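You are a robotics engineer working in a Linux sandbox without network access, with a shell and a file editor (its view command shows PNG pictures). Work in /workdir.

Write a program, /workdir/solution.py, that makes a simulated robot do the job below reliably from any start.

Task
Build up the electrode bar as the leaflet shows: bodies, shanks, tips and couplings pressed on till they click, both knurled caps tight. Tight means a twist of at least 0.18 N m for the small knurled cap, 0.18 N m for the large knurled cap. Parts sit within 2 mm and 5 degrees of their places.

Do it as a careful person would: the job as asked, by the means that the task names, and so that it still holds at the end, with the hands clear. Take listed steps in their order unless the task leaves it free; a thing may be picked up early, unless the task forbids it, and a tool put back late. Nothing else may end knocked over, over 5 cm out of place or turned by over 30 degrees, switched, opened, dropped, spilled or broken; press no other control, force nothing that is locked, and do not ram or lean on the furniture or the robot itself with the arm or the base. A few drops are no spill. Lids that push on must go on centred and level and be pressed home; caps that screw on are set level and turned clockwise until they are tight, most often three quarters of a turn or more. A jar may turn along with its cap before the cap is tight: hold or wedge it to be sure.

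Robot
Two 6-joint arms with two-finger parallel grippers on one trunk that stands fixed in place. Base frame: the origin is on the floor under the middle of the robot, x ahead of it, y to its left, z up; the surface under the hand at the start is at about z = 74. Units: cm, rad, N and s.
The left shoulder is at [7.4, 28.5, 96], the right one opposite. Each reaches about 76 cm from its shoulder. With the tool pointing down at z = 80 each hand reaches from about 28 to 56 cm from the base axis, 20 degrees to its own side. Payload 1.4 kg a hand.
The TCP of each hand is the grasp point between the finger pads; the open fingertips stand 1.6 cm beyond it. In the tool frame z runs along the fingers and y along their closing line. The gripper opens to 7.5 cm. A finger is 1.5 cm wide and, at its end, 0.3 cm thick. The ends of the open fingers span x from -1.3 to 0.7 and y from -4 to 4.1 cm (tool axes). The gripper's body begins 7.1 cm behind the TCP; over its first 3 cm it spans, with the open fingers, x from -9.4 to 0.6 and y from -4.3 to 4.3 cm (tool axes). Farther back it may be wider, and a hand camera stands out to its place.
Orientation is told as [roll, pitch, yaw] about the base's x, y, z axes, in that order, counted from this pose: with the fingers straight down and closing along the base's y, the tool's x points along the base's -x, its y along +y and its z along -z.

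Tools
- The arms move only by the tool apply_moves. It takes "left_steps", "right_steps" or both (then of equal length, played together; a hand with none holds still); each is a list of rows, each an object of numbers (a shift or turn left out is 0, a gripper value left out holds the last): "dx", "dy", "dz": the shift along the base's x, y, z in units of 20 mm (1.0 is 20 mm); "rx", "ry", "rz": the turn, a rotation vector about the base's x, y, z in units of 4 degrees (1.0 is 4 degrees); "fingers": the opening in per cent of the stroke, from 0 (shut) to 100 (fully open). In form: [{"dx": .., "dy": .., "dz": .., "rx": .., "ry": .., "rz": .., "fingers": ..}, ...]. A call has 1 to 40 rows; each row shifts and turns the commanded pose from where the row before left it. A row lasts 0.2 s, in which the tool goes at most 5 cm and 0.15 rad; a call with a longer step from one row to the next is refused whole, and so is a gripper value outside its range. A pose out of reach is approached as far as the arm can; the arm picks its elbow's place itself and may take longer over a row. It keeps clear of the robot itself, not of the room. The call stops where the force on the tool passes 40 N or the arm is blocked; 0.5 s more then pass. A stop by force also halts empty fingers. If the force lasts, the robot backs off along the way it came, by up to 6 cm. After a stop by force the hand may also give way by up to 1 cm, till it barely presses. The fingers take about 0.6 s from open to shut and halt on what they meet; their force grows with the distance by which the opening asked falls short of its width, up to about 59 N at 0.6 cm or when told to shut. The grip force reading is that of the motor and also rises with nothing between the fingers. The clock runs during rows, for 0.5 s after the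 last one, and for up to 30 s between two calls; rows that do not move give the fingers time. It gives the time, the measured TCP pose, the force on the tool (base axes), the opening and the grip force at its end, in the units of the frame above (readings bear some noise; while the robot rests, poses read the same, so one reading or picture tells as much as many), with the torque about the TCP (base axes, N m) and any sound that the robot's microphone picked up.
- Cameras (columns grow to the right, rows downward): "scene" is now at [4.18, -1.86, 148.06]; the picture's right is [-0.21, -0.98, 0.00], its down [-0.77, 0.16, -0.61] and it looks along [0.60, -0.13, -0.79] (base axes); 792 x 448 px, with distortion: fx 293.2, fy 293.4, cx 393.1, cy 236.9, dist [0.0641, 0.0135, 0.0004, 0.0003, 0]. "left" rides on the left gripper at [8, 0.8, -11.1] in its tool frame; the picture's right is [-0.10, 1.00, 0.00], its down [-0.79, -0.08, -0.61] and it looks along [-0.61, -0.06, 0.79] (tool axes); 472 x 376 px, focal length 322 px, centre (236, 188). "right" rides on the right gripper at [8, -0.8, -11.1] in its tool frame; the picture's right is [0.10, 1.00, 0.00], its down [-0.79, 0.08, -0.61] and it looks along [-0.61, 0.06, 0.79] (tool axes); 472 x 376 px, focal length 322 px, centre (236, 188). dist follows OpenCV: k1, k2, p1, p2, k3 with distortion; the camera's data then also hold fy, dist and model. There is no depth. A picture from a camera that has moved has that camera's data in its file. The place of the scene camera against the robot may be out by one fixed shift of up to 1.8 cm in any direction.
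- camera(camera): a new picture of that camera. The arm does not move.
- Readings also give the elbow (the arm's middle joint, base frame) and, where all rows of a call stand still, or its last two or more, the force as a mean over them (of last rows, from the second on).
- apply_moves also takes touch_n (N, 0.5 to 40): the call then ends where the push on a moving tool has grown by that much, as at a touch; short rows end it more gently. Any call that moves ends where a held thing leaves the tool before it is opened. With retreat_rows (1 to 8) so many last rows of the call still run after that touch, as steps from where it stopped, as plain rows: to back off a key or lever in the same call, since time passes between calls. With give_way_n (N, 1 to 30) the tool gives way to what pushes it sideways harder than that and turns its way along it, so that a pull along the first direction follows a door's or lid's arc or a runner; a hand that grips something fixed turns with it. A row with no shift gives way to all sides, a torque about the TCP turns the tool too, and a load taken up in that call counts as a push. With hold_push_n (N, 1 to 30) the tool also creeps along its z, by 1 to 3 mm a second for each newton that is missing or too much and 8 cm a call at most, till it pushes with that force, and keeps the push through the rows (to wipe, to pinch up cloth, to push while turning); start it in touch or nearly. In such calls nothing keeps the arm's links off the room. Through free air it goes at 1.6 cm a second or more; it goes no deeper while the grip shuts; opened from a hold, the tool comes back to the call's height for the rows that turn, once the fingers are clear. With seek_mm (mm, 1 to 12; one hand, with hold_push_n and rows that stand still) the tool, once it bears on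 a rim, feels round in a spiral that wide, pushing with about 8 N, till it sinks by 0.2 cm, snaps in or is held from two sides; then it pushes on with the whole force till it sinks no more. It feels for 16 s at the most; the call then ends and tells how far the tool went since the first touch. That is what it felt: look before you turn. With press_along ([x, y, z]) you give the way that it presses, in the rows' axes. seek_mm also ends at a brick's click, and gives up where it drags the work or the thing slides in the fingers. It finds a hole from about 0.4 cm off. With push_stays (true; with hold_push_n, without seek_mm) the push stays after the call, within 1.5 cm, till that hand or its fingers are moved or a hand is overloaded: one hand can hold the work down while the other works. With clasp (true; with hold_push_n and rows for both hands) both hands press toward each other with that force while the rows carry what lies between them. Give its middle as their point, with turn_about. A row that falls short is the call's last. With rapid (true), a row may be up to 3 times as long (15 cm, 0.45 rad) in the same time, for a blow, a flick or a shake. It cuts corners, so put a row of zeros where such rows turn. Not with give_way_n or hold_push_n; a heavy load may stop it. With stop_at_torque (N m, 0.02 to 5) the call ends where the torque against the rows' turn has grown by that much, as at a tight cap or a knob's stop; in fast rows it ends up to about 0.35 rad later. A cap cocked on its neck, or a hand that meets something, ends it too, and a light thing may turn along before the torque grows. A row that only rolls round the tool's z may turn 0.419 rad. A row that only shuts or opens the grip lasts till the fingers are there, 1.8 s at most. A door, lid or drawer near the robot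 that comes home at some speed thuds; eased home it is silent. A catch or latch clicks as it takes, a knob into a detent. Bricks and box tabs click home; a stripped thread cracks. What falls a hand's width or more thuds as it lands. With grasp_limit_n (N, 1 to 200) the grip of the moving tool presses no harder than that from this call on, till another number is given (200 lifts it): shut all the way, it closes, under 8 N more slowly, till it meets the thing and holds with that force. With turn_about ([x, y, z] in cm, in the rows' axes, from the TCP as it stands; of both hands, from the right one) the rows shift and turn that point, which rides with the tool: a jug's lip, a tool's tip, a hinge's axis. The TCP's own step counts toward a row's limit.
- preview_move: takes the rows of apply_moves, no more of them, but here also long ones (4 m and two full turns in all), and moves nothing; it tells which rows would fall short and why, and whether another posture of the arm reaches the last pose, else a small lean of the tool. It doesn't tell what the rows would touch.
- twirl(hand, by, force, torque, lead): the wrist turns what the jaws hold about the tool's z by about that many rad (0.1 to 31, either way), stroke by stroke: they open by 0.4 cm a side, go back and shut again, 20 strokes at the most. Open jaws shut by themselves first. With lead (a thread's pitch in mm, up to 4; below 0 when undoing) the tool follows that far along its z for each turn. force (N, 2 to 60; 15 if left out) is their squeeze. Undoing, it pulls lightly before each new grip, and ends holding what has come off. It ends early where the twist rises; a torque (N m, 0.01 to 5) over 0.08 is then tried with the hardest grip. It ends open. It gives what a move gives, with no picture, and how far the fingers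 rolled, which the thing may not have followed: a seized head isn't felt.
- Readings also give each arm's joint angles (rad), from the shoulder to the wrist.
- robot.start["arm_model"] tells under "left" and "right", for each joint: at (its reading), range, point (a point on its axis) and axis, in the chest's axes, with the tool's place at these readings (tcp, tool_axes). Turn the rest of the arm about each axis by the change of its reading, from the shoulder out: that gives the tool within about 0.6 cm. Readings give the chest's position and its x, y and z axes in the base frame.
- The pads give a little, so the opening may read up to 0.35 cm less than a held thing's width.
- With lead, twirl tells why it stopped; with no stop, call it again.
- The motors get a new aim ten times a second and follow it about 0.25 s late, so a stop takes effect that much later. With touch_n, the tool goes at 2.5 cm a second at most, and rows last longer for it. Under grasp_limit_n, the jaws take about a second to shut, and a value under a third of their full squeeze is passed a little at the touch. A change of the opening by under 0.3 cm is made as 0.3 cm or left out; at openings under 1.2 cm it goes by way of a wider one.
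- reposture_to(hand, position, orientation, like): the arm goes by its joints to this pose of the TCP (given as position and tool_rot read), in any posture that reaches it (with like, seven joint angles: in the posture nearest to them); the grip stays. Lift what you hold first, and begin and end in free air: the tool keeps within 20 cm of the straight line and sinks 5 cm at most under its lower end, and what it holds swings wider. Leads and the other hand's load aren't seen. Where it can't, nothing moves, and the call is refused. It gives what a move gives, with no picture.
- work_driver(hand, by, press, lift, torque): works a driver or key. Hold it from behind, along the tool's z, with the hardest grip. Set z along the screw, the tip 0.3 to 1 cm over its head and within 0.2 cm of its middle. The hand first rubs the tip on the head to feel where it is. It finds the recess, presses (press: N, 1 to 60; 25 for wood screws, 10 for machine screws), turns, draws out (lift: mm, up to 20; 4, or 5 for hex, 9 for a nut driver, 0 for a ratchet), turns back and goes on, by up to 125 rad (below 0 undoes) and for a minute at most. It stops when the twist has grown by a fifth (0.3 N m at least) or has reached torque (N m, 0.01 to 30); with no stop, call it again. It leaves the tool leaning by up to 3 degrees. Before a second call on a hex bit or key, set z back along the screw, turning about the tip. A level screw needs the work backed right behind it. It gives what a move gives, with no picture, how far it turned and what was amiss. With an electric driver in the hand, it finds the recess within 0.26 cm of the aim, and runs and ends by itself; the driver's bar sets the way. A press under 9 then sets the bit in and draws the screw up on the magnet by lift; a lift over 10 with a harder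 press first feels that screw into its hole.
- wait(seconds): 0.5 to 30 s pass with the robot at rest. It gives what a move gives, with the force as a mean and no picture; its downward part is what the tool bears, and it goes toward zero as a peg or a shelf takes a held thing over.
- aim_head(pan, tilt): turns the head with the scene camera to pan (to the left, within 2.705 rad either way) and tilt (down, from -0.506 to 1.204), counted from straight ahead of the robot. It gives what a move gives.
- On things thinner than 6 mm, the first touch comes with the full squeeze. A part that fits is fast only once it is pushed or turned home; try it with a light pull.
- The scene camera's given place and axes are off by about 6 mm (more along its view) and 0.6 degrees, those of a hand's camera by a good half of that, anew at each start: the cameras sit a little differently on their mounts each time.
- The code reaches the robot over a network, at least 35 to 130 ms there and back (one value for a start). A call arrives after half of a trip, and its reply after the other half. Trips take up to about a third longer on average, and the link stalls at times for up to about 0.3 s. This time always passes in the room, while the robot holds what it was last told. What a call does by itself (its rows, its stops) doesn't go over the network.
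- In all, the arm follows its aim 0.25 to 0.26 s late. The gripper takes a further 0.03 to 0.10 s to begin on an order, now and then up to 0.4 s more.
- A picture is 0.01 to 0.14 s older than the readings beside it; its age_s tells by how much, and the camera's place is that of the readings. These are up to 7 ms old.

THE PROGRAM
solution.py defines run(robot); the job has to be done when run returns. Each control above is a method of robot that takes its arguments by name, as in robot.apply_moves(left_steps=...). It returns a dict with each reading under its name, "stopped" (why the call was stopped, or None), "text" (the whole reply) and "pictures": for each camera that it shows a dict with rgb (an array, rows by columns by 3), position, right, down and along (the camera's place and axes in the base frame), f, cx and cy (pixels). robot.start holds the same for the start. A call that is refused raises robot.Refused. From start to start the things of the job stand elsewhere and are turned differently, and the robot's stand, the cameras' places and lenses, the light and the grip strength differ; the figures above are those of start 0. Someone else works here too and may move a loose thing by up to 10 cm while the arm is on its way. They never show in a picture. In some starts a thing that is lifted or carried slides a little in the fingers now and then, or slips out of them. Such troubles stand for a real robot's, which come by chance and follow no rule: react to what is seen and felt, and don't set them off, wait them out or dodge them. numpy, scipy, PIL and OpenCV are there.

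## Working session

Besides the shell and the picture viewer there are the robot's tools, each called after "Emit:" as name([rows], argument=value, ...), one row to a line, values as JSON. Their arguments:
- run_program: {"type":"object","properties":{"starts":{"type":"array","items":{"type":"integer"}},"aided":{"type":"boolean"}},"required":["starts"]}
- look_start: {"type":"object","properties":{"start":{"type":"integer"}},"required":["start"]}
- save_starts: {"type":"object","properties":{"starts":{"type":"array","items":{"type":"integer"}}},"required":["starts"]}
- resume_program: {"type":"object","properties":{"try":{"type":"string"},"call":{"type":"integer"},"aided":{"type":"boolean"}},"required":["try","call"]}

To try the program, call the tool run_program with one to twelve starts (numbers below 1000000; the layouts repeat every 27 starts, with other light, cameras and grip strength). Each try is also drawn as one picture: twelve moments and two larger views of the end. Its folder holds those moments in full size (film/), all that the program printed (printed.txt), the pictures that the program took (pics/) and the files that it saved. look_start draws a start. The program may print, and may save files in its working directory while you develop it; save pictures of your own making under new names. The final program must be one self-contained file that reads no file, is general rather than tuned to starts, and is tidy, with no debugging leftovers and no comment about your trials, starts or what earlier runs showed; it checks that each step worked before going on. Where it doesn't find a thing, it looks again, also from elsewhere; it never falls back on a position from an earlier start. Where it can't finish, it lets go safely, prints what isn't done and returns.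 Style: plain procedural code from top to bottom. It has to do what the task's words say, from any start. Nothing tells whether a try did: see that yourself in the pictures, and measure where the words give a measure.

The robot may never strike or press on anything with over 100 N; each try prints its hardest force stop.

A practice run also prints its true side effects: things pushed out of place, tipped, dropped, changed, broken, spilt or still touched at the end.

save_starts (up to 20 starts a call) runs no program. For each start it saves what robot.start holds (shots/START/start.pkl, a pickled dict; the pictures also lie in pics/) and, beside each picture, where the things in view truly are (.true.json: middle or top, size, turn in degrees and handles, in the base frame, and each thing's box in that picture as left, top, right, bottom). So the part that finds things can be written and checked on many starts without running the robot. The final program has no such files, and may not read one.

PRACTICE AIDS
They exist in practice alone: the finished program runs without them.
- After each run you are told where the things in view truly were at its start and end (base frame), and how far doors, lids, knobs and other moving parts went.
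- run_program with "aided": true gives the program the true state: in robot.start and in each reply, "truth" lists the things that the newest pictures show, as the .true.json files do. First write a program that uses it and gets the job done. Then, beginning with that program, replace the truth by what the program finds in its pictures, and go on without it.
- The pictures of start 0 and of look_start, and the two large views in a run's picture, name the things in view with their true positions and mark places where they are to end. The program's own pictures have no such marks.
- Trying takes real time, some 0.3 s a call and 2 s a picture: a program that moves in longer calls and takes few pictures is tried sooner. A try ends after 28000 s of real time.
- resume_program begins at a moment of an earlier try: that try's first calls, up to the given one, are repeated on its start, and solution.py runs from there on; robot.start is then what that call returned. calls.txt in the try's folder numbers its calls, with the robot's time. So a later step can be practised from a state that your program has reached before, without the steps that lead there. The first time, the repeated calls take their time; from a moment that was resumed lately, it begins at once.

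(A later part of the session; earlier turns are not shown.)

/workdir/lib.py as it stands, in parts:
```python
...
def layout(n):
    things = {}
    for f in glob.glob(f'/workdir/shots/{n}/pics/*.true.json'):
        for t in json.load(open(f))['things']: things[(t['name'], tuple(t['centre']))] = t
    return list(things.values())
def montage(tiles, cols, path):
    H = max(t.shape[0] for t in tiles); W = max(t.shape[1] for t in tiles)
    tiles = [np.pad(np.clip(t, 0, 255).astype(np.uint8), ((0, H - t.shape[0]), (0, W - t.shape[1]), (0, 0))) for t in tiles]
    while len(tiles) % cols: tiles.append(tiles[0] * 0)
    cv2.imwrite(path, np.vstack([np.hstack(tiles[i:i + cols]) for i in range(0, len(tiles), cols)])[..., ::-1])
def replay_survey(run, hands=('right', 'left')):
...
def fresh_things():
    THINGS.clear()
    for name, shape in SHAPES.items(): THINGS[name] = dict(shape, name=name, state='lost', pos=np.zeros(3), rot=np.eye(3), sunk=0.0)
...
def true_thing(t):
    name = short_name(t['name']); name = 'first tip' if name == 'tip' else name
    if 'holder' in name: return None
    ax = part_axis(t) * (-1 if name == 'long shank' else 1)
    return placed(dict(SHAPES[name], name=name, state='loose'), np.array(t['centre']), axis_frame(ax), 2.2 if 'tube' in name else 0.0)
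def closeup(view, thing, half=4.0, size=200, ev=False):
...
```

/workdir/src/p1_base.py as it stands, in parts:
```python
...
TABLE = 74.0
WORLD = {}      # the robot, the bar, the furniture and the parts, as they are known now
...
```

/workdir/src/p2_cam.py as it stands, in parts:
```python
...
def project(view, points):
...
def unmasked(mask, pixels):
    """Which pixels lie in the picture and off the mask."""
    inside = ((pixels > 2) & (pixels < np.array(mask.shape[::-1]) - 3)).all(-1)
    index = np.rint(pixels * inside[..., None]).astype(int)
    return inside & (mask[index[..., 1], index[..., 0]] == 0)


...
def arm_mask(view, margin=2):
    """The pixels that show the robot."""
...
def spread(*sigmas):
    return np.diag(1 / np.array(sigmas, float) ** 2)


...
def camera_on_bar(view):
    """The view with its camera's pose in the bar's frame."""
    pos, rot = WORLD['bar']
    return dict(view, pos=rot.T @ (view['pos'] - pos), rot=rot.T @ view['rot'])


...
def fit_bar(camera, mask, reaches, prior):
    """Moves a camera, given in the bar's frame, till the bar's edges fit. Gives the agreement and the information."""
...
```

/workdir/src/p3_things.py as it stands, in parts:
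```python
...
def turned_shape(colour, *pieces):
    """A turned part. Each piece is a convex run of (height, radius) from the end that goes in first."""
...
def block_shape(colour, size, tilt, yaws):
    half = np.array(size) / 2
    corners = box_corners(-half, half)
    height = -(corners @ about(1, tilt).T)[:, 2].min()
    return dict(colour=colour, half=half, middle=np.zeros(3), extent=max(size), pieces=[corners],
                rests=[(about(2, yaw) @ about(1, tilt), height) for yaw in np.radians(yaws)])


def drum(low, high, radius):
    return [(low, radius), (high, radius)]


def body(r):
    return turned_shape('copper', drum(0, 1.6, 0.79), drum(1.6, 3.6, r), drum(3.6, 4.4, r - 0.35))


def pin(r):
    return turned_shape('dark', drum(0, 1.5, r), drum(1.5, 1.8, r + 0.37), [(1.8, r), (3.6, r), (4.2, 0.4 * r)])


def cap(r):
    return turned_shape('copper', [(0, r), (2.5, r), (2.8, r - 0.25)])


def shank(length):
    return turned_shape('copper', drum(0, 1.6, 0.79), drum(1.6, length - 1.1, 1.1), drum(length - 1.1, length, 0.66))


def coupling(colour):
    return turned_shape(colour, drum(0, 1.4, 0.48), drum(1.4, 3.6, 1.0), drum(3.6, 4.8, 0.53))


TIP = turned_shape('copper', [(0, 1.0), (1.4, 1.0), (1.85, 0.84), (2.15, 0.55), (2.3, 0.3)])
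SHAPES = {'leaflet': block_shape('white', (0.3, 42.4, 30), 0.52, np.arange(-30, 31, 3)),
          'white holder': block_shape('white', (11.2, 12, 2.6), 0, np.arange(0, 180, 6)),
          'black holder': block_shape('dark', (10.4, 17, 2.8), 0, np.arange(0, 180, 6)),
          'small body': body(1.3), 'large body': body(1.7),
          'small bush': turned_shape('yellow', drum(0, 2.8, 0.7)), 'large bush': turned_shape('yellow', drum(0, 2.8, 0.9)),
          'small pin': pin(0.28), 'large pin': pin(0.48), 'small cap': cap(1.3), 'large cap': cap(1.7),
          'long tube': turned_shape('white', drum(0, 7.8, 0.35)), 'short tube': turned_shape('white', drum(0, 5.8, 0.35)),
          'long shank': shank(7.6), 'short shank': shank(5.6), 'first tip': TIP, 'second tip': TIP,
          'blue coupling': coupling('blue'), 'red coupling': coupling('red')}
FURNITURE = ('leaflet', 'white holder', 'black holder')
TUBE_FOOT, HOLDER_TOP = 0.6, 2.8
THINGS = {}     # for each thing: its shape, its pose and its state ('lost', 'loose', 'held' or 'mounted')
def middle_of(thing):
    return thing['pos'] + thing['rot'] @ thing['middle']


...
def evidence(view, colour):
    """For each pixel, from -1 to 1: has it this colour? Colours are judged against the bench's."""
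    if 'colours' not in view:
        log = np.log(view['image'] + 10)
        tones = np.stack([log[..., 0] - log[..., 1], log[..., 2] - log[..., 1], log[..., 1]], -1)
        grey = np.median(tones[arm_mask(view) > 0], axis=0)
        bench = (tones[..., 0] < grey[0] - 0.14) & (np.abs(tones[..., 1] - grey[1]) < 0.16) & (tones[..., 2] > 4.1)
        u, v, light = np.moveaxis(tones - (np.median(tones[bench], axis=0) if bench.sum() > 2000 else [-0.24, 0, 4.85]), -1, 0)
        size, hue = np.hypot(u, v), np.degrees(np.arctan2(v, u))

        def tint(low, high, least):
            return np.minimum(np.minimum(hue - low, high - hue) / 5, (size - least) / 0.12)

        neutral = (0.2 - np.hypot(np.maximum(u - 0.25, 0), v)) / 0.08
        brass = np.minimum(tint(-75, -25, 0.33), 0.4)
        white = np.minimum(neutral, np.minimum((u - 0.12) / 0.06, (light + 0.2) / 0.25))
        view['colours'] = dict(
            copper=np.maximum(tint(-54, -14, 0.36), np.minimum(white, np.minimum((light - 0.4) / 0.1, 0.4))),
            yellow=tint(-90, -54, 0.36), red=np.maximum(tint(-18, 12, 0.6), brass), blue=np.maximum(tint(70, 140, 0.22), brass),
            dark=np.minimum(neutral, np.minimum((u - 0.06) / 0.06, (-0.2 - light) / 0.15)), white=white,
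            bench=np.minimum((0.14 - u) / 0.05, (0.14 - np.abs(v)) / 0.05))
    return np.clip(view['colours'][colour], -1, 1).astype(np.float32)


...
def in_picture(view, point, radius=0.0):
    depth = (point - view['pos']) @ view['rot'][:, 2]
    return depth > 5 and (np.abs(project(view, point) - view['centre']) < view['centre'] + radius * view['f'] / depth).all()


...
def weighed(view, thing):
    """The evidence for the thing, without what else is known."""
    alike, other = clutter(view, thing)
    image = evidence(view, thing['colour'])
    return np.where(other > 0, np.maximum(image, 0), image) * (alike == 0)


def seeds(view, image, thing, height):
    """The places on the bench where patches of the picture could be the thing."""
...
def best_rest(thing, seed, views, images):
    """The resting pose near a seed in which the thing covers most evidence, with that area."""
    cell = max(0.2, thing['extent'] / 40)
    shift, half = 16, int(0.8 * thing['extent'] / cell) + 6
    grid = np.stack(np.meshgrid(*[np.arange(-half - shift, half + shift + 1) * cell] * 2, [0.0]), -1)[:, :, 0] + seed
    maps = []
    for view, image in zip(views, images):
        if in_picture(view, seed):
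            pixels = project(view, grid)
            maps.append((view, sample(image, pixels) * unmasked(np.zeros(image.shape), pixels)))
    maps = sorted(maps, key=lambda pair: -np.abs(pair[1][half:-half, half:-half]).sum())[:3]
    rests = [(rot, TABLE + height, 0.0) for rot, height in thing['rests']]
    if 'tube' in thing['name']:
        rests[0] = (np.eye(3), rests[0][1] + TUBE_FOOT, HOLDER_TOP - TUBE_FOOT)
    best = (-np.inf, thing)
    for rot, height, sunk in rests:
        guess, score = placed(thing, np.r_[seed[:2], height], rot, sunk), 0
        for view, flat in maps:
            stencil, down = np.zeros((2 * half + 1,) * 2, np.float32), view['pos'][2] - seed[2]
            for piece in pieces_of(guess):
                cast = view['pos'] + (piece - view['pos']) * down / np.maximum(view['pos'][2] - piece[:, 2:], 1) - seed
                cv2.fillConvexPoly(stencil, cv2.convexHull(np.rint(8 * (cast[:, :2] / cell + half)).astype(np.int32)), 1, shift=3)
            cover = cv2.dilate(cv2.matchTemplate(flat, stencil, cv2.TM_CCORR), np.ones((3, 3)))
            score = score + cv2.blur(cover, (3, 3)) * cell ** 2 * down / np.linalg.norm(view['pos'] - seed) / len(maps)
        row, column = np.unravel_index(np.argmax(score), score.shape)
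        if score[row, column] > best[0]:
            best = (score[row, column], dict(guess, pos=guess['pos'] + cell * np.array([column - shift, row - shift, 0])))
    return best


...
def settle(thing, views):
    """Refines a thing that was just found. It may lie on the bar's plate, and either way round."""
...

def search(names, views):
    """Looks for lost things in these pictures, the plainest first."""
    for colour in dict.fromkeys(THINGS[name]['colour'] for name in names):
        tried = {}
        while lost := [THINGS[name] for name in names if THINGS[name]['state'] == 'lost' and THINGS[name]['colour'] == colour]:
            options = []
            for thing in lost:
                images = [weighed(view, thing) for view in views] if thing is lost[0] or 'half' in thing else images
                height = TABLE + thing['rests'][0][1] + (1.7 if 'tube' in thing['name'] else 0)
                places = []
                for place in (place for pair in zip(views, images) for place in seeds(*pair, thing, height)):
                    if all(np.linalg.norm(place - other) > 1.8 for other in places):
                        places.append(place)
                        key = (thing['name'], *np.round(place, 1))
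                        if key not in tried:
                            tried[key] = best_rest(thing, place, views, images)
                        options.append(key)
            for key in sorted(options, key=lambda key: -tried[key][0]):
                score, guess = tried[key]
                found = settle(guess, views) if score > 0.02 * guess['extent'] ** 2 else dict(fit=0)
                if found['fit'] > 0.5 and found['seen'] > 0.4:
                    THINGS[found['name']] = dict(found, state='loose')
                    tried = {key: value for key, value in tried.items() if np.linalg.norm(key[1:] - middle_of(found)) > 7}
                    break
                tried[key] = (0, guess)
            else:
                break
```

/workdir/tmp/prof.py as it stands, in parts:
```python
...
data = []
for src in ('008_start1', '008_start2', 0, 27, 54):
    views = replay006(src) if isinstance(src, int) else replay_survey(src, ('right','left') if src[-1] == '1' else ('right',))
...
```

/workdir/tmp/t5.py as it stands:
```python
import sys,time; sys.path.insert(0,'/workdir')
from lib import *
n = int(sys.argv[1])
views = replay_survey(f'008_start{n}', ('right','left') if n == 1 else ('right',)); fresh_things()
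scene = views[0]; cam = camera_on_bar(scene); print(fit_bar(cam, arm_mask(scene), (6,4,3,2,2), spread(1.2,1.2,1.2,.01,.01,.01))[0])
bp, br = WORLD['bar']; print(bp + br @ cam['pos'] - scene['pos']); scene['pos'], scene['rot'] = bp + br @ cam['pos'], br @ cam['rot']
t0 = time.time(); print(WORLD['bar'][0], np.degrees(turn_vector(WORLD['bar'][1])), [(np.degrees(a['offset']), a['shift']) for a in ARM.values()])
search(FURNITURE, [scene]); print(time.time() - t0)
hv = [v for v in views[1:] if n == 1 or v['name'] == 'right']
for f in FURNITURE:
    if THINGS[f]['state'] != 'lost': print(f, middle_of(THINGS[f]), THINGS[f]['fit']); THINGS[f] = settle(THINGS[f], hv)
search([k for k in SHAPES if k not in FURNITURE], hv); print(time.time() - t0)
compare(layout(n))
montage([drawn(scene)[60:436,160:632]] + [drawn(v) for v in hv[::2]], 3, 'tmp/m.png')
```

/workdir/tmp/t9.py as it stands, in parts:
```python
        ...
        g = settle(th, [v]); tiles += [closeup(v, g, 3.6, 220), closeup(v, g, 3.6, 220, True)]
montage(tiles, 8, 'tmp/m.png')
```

```bash
cd /workdir && python3 - <<'EOF'
s = open('src/p3_things.py').read()
a = s.index('def body('); b = s.index("FURNITURE = ")
s = s[:a] + '''def body(r):
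    return turned_shape('copper', drum(0, 1.57, 0.78), drum(1.57, 3.55, r), drum(3.55, 4.35, r - 0.35))


def pin(r):
    return turned_shape('dark', drum(0, 1.55, r), drum(1.55, 1.75, r + 0.35), [(1.75, r), (3.5, r), (4.1, 0.4 * r)])


def cap(r):
    return turned_shape('copper', [(0, r), (2.6, r), (2.75, r - 0.13)])


def shank(length):
    return turned_shape('copper', drum(0, 1.6, 0.78), drum(1.6, length - 1.05, 1.07), drum(length - 1.05, length, 0.69))


def coupling(colour):
    return turned_shape(colour, drum(0, 1.38, 0.49), drum(1.38, 3.42, 0.99), drum(3.42, 4.65, 0.53))


TIP = turned_shape('copper', [(0, 0.92), (1.5, 0.92), (1.85, 0.78), (2.15, 0.35)])
SHAPES = {'leaflet': block_shape('white', (0.3, 42.4, 30), 0.52, np.arange(-30, 31, 3)),
          'white holder': block_shape('white', (11.2, 12, 2.6), 0, np.arange(0, 180, 6)),
          'black holder': block_shape('dark', (10.4, 17, 2.8), 0, np.arange(0, 180, 6)),
          'small body': body(1.24), 'large body': body(1.64),
          'small bush': turned_shape('yellow', drum(0, 2.75, 0.67)), 'large bush': turned_shape('yellow', drum(0, 2.75, 0.87)),
          'small pin': pin(0.29), 'large pin': pin(0.47), 'small cap': cap(1.21), 'large cap': cap(1.63),
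          'long tube': turned_shape('white', drum(0, 7.8, 0.35)), 'short tube': turned_shape('white', drum(0, 5.8, 0.35)),
          'long shank': shank(7.6), 'short shank': shank(5.6), 'first tip': TIP, 'second tip': TIP,
          'blue coupling': coupling('blue'), 'red coupling': coupling('red')}
''' + s[b:]
open('src/p3_things.py', 'w').write(s)
EOF
sed -i 's/^search(\[k for k in SHAPES if k not in FURNITURE\], hv)/import cProfile, pstats; pr = cProfile.Profile(); pr.runcall(search, [k for k in SHAPES if k not in FURNITURE], hv); pstats.Stats(pr).sort_stats("cumtime").print_stats(12)/' tmp/t5.py; python3 tmp/t5.py 1 | cut -c1-150 | grep -v '^$'
```

```text
0.9356617647058824
[ 0.24 -0.82 -1.51]
[ 48.16 -11.21  74.  ] [ 0.    0.   -0.06] [(array([ 0.07,  0.09, -0.02,  3.37, -0.32, -2.08]), array([ 1.31, -0.16, -0.09])), (array([ 0.03, -0.14,  
0.4800865650177002
leaflet [ 73.24 -14.68  87.09] 0.68999931000069
white holder [ 54.46 -39.67  75.3 ] 0.5492952253526621
black holder [50.71 17.9  75.4 ] 0.7471256896559195
         2835810 function calls in 19.767 seconds
   Ordered by: cumulative time
   List reduced from 216 to 12 due to restriction <12>
   ncalls  tottime  percall  cumtime  percall filename:lineno(function)
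        1    0.028    0.028   19.767   19.767 /workdir/src/p3_things.py:264(search)
      372    1.316    0.004   14.445    0.039 /workdir/src/p3_things.py:207(best_rest)
    26800   10.576    0.000   10.576    0.000 {matchTemplate}
       61    0.002    0.000    2.885    0.047 /workdir/src/p3_things.py:252(settle)
       89    0.009    0.000    2.879    0.032 /workdir/src/p3_things.py:237(fuse)
     1424    0.060    0.000    2.828    0.002 /workdir/src/p3_things.py:145(refine)
     1908    0.005    0.000    1.836    0.001 /workdir/src/p3_things.py:274(<genexpr>)
     2598    0.363    0.000    1.831    0.001 /workdir/src/p3_things.py:193(seeds)
      784    0.026    0.000    1.322    0.002 /workdir/src/p3_things.py:109(clutter)
     1591    0.278    0.000    0.873    0.001 /workdir/src/p3_things.py:124(outline)
20.694382905960083
leaflet        [ 73.24 -14.68  87.09] fit 0.96 seen 0.29 axis [ 0.5  -0.03  0.87] 
white holder   [ 54.02 -39.35  75.3 ] fit 0.91 seen 0.64 axis [-0.  0.  1.] 
black holder   [50.98 18.07 75.4 ] fit 0.83 seen 0.47 axis [ 0. -0.  1.] err [ 0.48 -0.03  0.  ] dir 1.00
small body     [ 64.97 -40.68  75.23] fit 0.80 seen 1.00 axis [ 0.33  0.94 -0.  ] 
large body     [ 59.17 -25.62  75.65] fit 0.88 seen 1.00 axis [ 0.61  0.79 -0.  ] err [ 0.27 -0.32 -0.05] dir 1.00
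small bush     [57.8  -1.1  75.38] fit 0.51 seen 1.00 axis [ 0. -0.  1.] err [ 24.2  -14.3   -0.02] dir 1.00
large bush     LOST [[57.5, -0.9, 75.4]]
small pin      [ 42.18 -48.62  76.05] fit 0.68 seen 1.00 axis [ 0. -0.  1.] err [ 1.38 -7.52 -0.05] dir 1.00
large pin      [ 51.23 -33.44  74.82] fit 0.74 seen 0.44 axis [-1.    0.02 -0.  ] err [ 8.93 14.66 -1.28] dir -0.00
small cap      [ 35.29 -28.77  75.38] fit 0.86 seen 1.00 axis [-0.  0.  1.] err [-0.01 -0.47 -0.02] dir 1.00
large cap      [ 42.36 -31.28  75.37] fit 0.68 seen 1.00 axis [-0. -0.  1.] err [ 0.06 -0.38 -0.03] dir 1.00
long tube      LOST [[44.2, 20.0, 78.5]]
short tube     LOST [[50.1, 20.9, 77.5]]
long shank     [42.61 10.02 75.07] fit 0.96 seen 0.96 axis [ 0.81 -0.59  0.  ] err [ 0.11 -0.08 -0.03] dir -1.00
short shank    [52.47 28.39 75.07] fit 0.90 seen 1.00 axis [-0.95  0.31  0.  ] err [ 0.07 -0.01 -0.03] dir 1.00
first tip      [70.32 11.24 75.08] fit 0.99 seen 1.00 axis [ 0. -0.  1.] err [ 0.32 -0.16 -0.02] dir 1.00
second tip     [32.74  6.71 75.07] fit 0.94 seen 1.00 axis [-0.  0.  1.] err [-0.06  0.01 -0.03] dir 1.00
blue coupling  [32.69 -1.54 74.99] fit 0.93 seen 1.00 axis [-0.84  0.54 -0.  ] err [-0.01 -0.24 -0.01] dir 1.00
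red coupling   [39.93  4.36 74.99] fit 0.84 seen 1.00 axis [1.   0.06 0.  ] err [ 0.13 -0.14 -0.01] dir 1.00
```

```bash
cd /workdir && python3 - <<'EOF'
s = open('src/p3_things.py').read()
a = s.index('def search(')
s = s[:a] + '''def search(names, views):
    """Looks for lost things in these pictures, the plainest first."""
    for colour in dict.fromkeys(THINGS[name]['colour'] for name in names):
        guesses = {}
        while lost := [THINGS[name] for name in names if THINGS[name]['state'] == 'lost' and THINGS[name]['colour'] == colour]:
            images = [weighed(view, lost[0]) for view in views]
            height = TABLE + lost[0]['rests'][0][1] + (1.7 if 'tube' in lost[0]['name'] else 0)
            for place in [place for view, image in zip(views, images) for place in seeds(view, image, lost[0], height)]:
                for thing in lost:
                    if all(np.linalg.norm(place - key[1:]) > 1.8 for key in guesses if key[0] == thing['name']):
                        guesses[(thing['name'], *place)] = best_rest(thing, place, views, images)
            while guesses:
                key = max(guesses, key=lambda key: guesses[key]['merit'])
                found = guesses[key]
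                if found['merit'] <= 0.2 or 'fit' in found:
                    break
                found = settle(found, views)
                guesses[key] = dict(found, merit=found['merit'] * found['fit'] ** 2 * (found['fit'] > 0.5 and found['seen'] > 0.4))
            if not guesses or found['merit'] <= 0.2:
                break
            THINGS[found['name']] = dict(found, state='loose')
            guesses = {key: guess for key, guess in guesses.items() if key[0] != found['name']
                       and np.linalg.norm(middle_of(guess) - middle_of(found)) > (guess['extent'] + found['extent']) / 2 + 1}
'''
s = s.replace('''    """The resting pose near a seed in which the thing covers most evidence, with that area."""
    cell = max(0.2, thing['extent'] / 40)
    shift, half = 16, int(0.8 * thing['extent'] / cell) + 6''', '''    """The thing in that resting pose near a seed in which it covers most evidence. That area is its merit."""
    cell = max(0.2, thing['extent'] / 30)
    shift, half = 14, int(0.65 * thing['extent'] / cell) + 6''')
s = s.replace("    best = (-np.inf, thing)\n", "    best = dict(thing, merit=0.0)\n").replace("    for rot, height, sunk in rests:", "    for rot, height, sunk in rests if maps else ():")
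s = s.replace('''        if score[row, column] > best[0]:
            best = (score[row, column], dict(guess, pos=guess['pos'] + cell * np.array([column - shift, row - shift, 0])))
    return best''', '''        if score[row, column] > best['merit']:
            best = dict(guess, merit=score[row, column], pos=guess['pos'] + cell * np.array([column - shift, row - shift, 0]))
    return dict(best, fit=None)''').replace("or 'fit' in found:", "or found['fit'] is not None:")
s = s.replace("def search(names, views):", "def search(names, views):")
open('src/p3_things.py', 'w').write(s)
EOF
cat > tmp/t10.py <<'EOF'
import sys,time; sys.path.insert(0,'/workdir')
from lib import *
views = replay_survey('008_start1'); fresh_things()
scene = views[0]; cam = camera_on_bar(scene); fit_bar(cam, arm_mask(scene), (6,4,3,2,2), spread(1.2,1.2,1.2,.01,.01,.01))
bp, br = WORLD['bar']; scene['pos'], scene['rot'] = bp + br @ cam['pos'], br @ cam['rot']
for f in FURNITURE: search([f], [scene]); THINGS[f] = settle(THINGS[f], views)
hv = views[1:]; tiles = []
for t in layout(1):
    th = true_thing(t)
    if th is None or not any(k in th['name'] for k in ('pin', 'tube', 'bush')): continue
    images = [weighed(v, th) for v in hv]
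    for name in ('small', 'large') if 'tube' not in th['name'] else ('long', 'short'):
        g = best_rest(THINGS[name + ' ' + th['name'].split()[1]], middle_of(th) + [0, 0, 1 if 'tube' in th['name'] else 0], hv, images); f = settle(g, hv)
        print(th['name'], 'as', name, 'merit %.2f' % g['merit'], middle_of(g) - t['centre'], g['rot'][:, 2], 'fit %.2f seen %.2f' % (f['fit'], f['seen']))
    for v in [v for v in hv if in_picture(v, middle_of(th)) and unmasked(arm_mask(v), project(v, middle_of(th)))][:4]:
        tiles += [closeup(v, th, 3.6, 140), closeup(v, th, 3.6, 140, True)]
montage(tiles, 10, 'tmp/m.png')
EOF
python3 tmp/t10.py
```

```text
long tube as long merit 0.00 [-44.2 -20.  -74.6] [0. 0. 1.] fit 0.00 seen 1.00
long tube as short merit 0.05 [ 0.6  -2.8  -4.15] [1. 0. 0.] fit 0.09 seen 1.00
short tube as long merit 0.00 [-2.6   2.34  1.  ] [0. 0. 1.] fit 0.14 seen 0.57
short tube as short merit 0.19 [0.4 0.2 0. ] [0. 0. 1.] fit 0.82 seen 1.00
small bush as small merit 1.56 [ 0.    0.   -0.03] [0. 0. 1.] fit 0.86 seen 1.00
small bush as large merit 0.37 [-0.2   0.2  -0.03] [0. 0. 1.] fit 0.38 seen 1.00
small pin as small merit 0.27 [ 0.2  -0.6  -0.05] [0. 0. 1.] fit 0.61 seen 1.00
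small pin as large merit 0.00 [-40.8   41.1  -74.05] [0. 0. 1.] fit 0.00 seen 1.00
large bush as small merit 3.84 [ 0.2  -0.2  -0.03] [0. 0. 1.] fit 0.51 seen 1.00
large bush as large merit 3.84 [ 0.2  -0.2  -0.03] [0. 0. 1.] fit 0.97 seen 1.00
large pin as small merit 1.21 [ 0.   -0.6  -0.05] [0. 0. 1.] fit 0.67 seen 1.00
large pin as large merit 0.84 [ 0.   -0.6  -0.05] [0. 0. 1.] fit 0.65 seen 1.00
```

View /workdir/tmp/m.png

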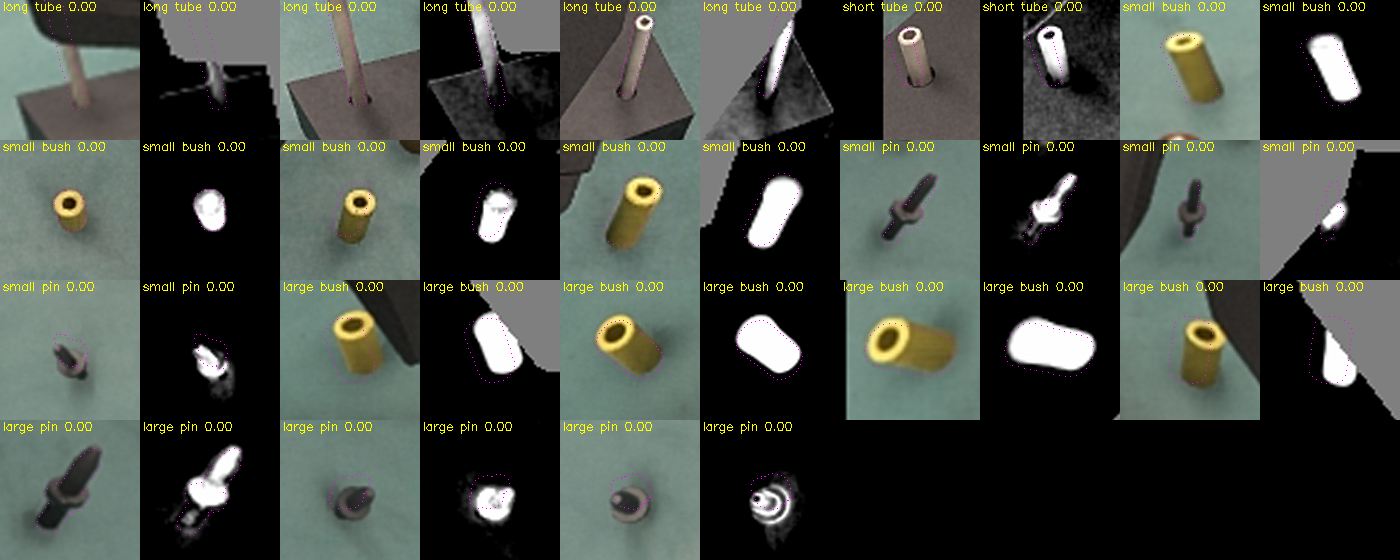

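```bash
cd /workdir && python3 - <<'EOF'
s = open('src/p3_things.py').read()
s = s.replace("dark=np.minimum(neutral, np.minimum((u - 0.06) / 0.06, (-0.2 - light) / 0.15)), white=white,", "dark=np.minimum(neutral, np.minimum((2.5 * u - light - 0.65) / 0.2, (-0.12 - light) / 0.12)), white=white,")
s = s.replace("stencil, down = np.zeros((2 * half + 1,) * 2, np.float32)", "stencil, down = np.zeros((8 * half + 4,) * 2, np.uint8)")
s = s.replace("np.rint(8 * (cast[:, :2] / cell + half)).astype(np.int32)), 1, shift=3)", "np.rint(32 * (cast[:, :2] / cell + half) + 12).astype(np.int32)), 255, shift=3)\n            stencil = cv2.resize(stencil, None, fx=0.25, fy=0.25, interpolation=cv2.INTER_AREA).astype(np.float32) / 255")
s = s.replace("cover = cv2.dilate(cv2.matchTemplate(flat, stencil, cv2.TM_CCORR), np.ones((3, 3)))\n            score = score + cv2.blur(cover, (3, 3)) * cell", "cover = cv2.matchTemplate(flat, stencil, cv2.TM_CCORR)\n            score = score + (0.9 * cv2.dilate(cover, np.ones((3, 3))) + 0.1 * cover) * cell")
open('src/p3_things.py', 'w').write(s)
EOF
python3 tmp/t10.py; sed -i 's/^import cProfile.*/search([k for k in SHAPES if k not in FURNITURE], hv)/' tmp/t5.py;  python3 tmp/t5.py 1 | tail -18 | cut -c1-150 | grep -E "pin|tube|bush|^[0-9]"; python3 tmp/t5.py 2 | tail -20 | cut -c1-150
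```

```text
long tube as long merit 0.01 [0.26 0.52 0.  ] [0. 0. 1.] fit 0.66 seen 0.85
long tube as short merit 0.04 [ 0.6  -2.8  -4.15] [1. 0. 0.] fit 0.09 seen 1.00
short tube as long merit 0.00 [-1.04  1.56  1.  ] [0. 0. 1.] fit 0.00 seen 0.00
short tube as short merit 0.23 [0.4 0.2 0. ] [0. 0. 1.] fit 0.82 seen 1.00
small bush as small merit 1.87 [ 0.    0.   -0.03] [0. 0. 1.] fit 0.86 seen 1.00
small bush as large merit 0.89 [ 0.    0.2  -0.03] [0. 0. 1.] fit 0.39 seen 1.00
small pin as small merit 0.74 [ 0.   -0.4  -0.05] [0. 0. 1.] fit 0.87 seen 1.00
small pin as large merit 0.07 [ 0.2  -0.4  -0.05] [0. 0. 1.] fit 0.46 seen 1.00
large bush as small merit 3.49 [ 0.2  -0.2  -0.03] [0. 0. 1.] fit 0.51 seen 1.00
large bush as large merit 4.12 [ 0.2  -0.2  -0.03] [0. 0. 1.] fit 0.97 seen 1.00
large pin as small merit 1.64 [ 0.   -0.6  -0.05] [0. 0. 1.] fit 0.49 seen 1.00
large pin as large merit 1.70 [ 0.   -0.6  -0.05] [0. 0. 1.] fit 0.90 seen 1.00
small bush     [33.53 13.29 75.37] fit 0.87 seen 1.00 axis [-0. -0.  1.] err [-0.07  0.09 -0.03] dir 1.00
large bush     [57.83 -1.1  75.38] fit 0.97 seen 1.00 axis [-0.  0.  1.] err [ 0.33 -0.2  -0.02] dir 1.00
small pin      [ 40.84 -41.52  76.04] fit 0.85 seen 1.00 axis [-0. -0.  1.] err [ 0.04 -0.42 -0.06] dir 1.00
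large pin      [ 51.37 -33.44  74.82] fit 0.83 seen 0.42 axis [ 1.   -0.01  0.  ] err [ 9.07 14.66 -1.28] dir 0.00
long tube      LOST [[44.2, 20.0, 78.5]]
short tube     LOST [[50.1, 20.9, 77.5]]
black holder [54.03 13.31 75.4 ] 0.9062490937509063
leaflet        [76.91 -8.56 87.09] fit 1.00 seen 0.23 axis [0.49 0.06 0.87] 
white holder   [ 53.98 -39.07  75.29] fit 1.00 seen 0.94 axis [-0.  0.  1.] err [-0.02 -0.07 -0.01] dir 1.00
black holder   [54.   13.29 75.39] fit 0.89 seen 0.68 axis [-0. -0.  1.] err [ 0.    0.09 -0.01] dir 1.00
small body     [ 55.56 -26.52  75.24] fit 0.93 seen 1.00 axis [ 0.66 -0.75  0.  ] 
large body     [ 30.8  -25.24  75.63] fit 0.91 seen 1.00 axis [-0.95 -0.31  0.  ] err [-0.2  -0.04 -0.07] dir 1.00
small bush     [56.95  3.81 75.37] fit 0.94 seen 1.00 axis [-0.  0.  1.] err [ 0.15  0.31 -0.03] dir 1.00
large bush     [37.63 -4.58 75.37] fit 0.85 seen 1.00 axis [-0.  0.  1.] err [-0.07  0.22 -0.03] dir 1.00
small pin      [ 39.07 -18.24  76.05] fit 0.91 seen 1.00 axis [0. 0. 1.] err [-0.03  0.16 -0.05] dir 1.00
large pin      [ 62.24 -30.75  76.04] fit 0.89 seen 1.00 axis [0. 0. 1.] 
small cap      [ 49.52 -53.78  75.37] fit 0.91 seen 1.00 axis [0. 0. 1.] err [-0.08 -0.18 -0.03] dir 1.00
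large cap      [ 56.92 -19.42  75.37] fit 0.73 seen 1.00 axis [0. 0. 1.] err [ 0.22  0.08 -0.03] dir 1.00
long tube      LOST [[48.1, 16.2, 78.5]]
short tube     LOST [[54.1, 16.0, 77.5]]
long shank     [56.97 -3.66 74.81] fit 1.00 seen 1.00 axis [ 0.87  0.49 -0.01] err [ 0.27  0.34 -0.29] dir -1.00
short shank    [ 61.92 -17.23  75.06] fit 0.87 seen 1.00 axis [-0.89 -0.45 -0.  ] err [ 0.22  0.07 -0.04] dir 1.00
first tip      [39.18  8.03 75.07] fit 0.94 seen 1.00 axis [-0. -0.  1.] err [-0.12  0.43 -0.03] dir 1.00
second tip     LOST [[53.8, 23.3, 75.1], [39.3, 7.6, 75.1]]
blue coupling  [38.31 19.52 74.99] fit 0.74 seen 1.00 axis [ 0.88  0.48 -0.  ] err [-0.09  0.02 -0.01] dir -0.99
red coupling   LOST [[50.7, 7.0, 75.0]]
```

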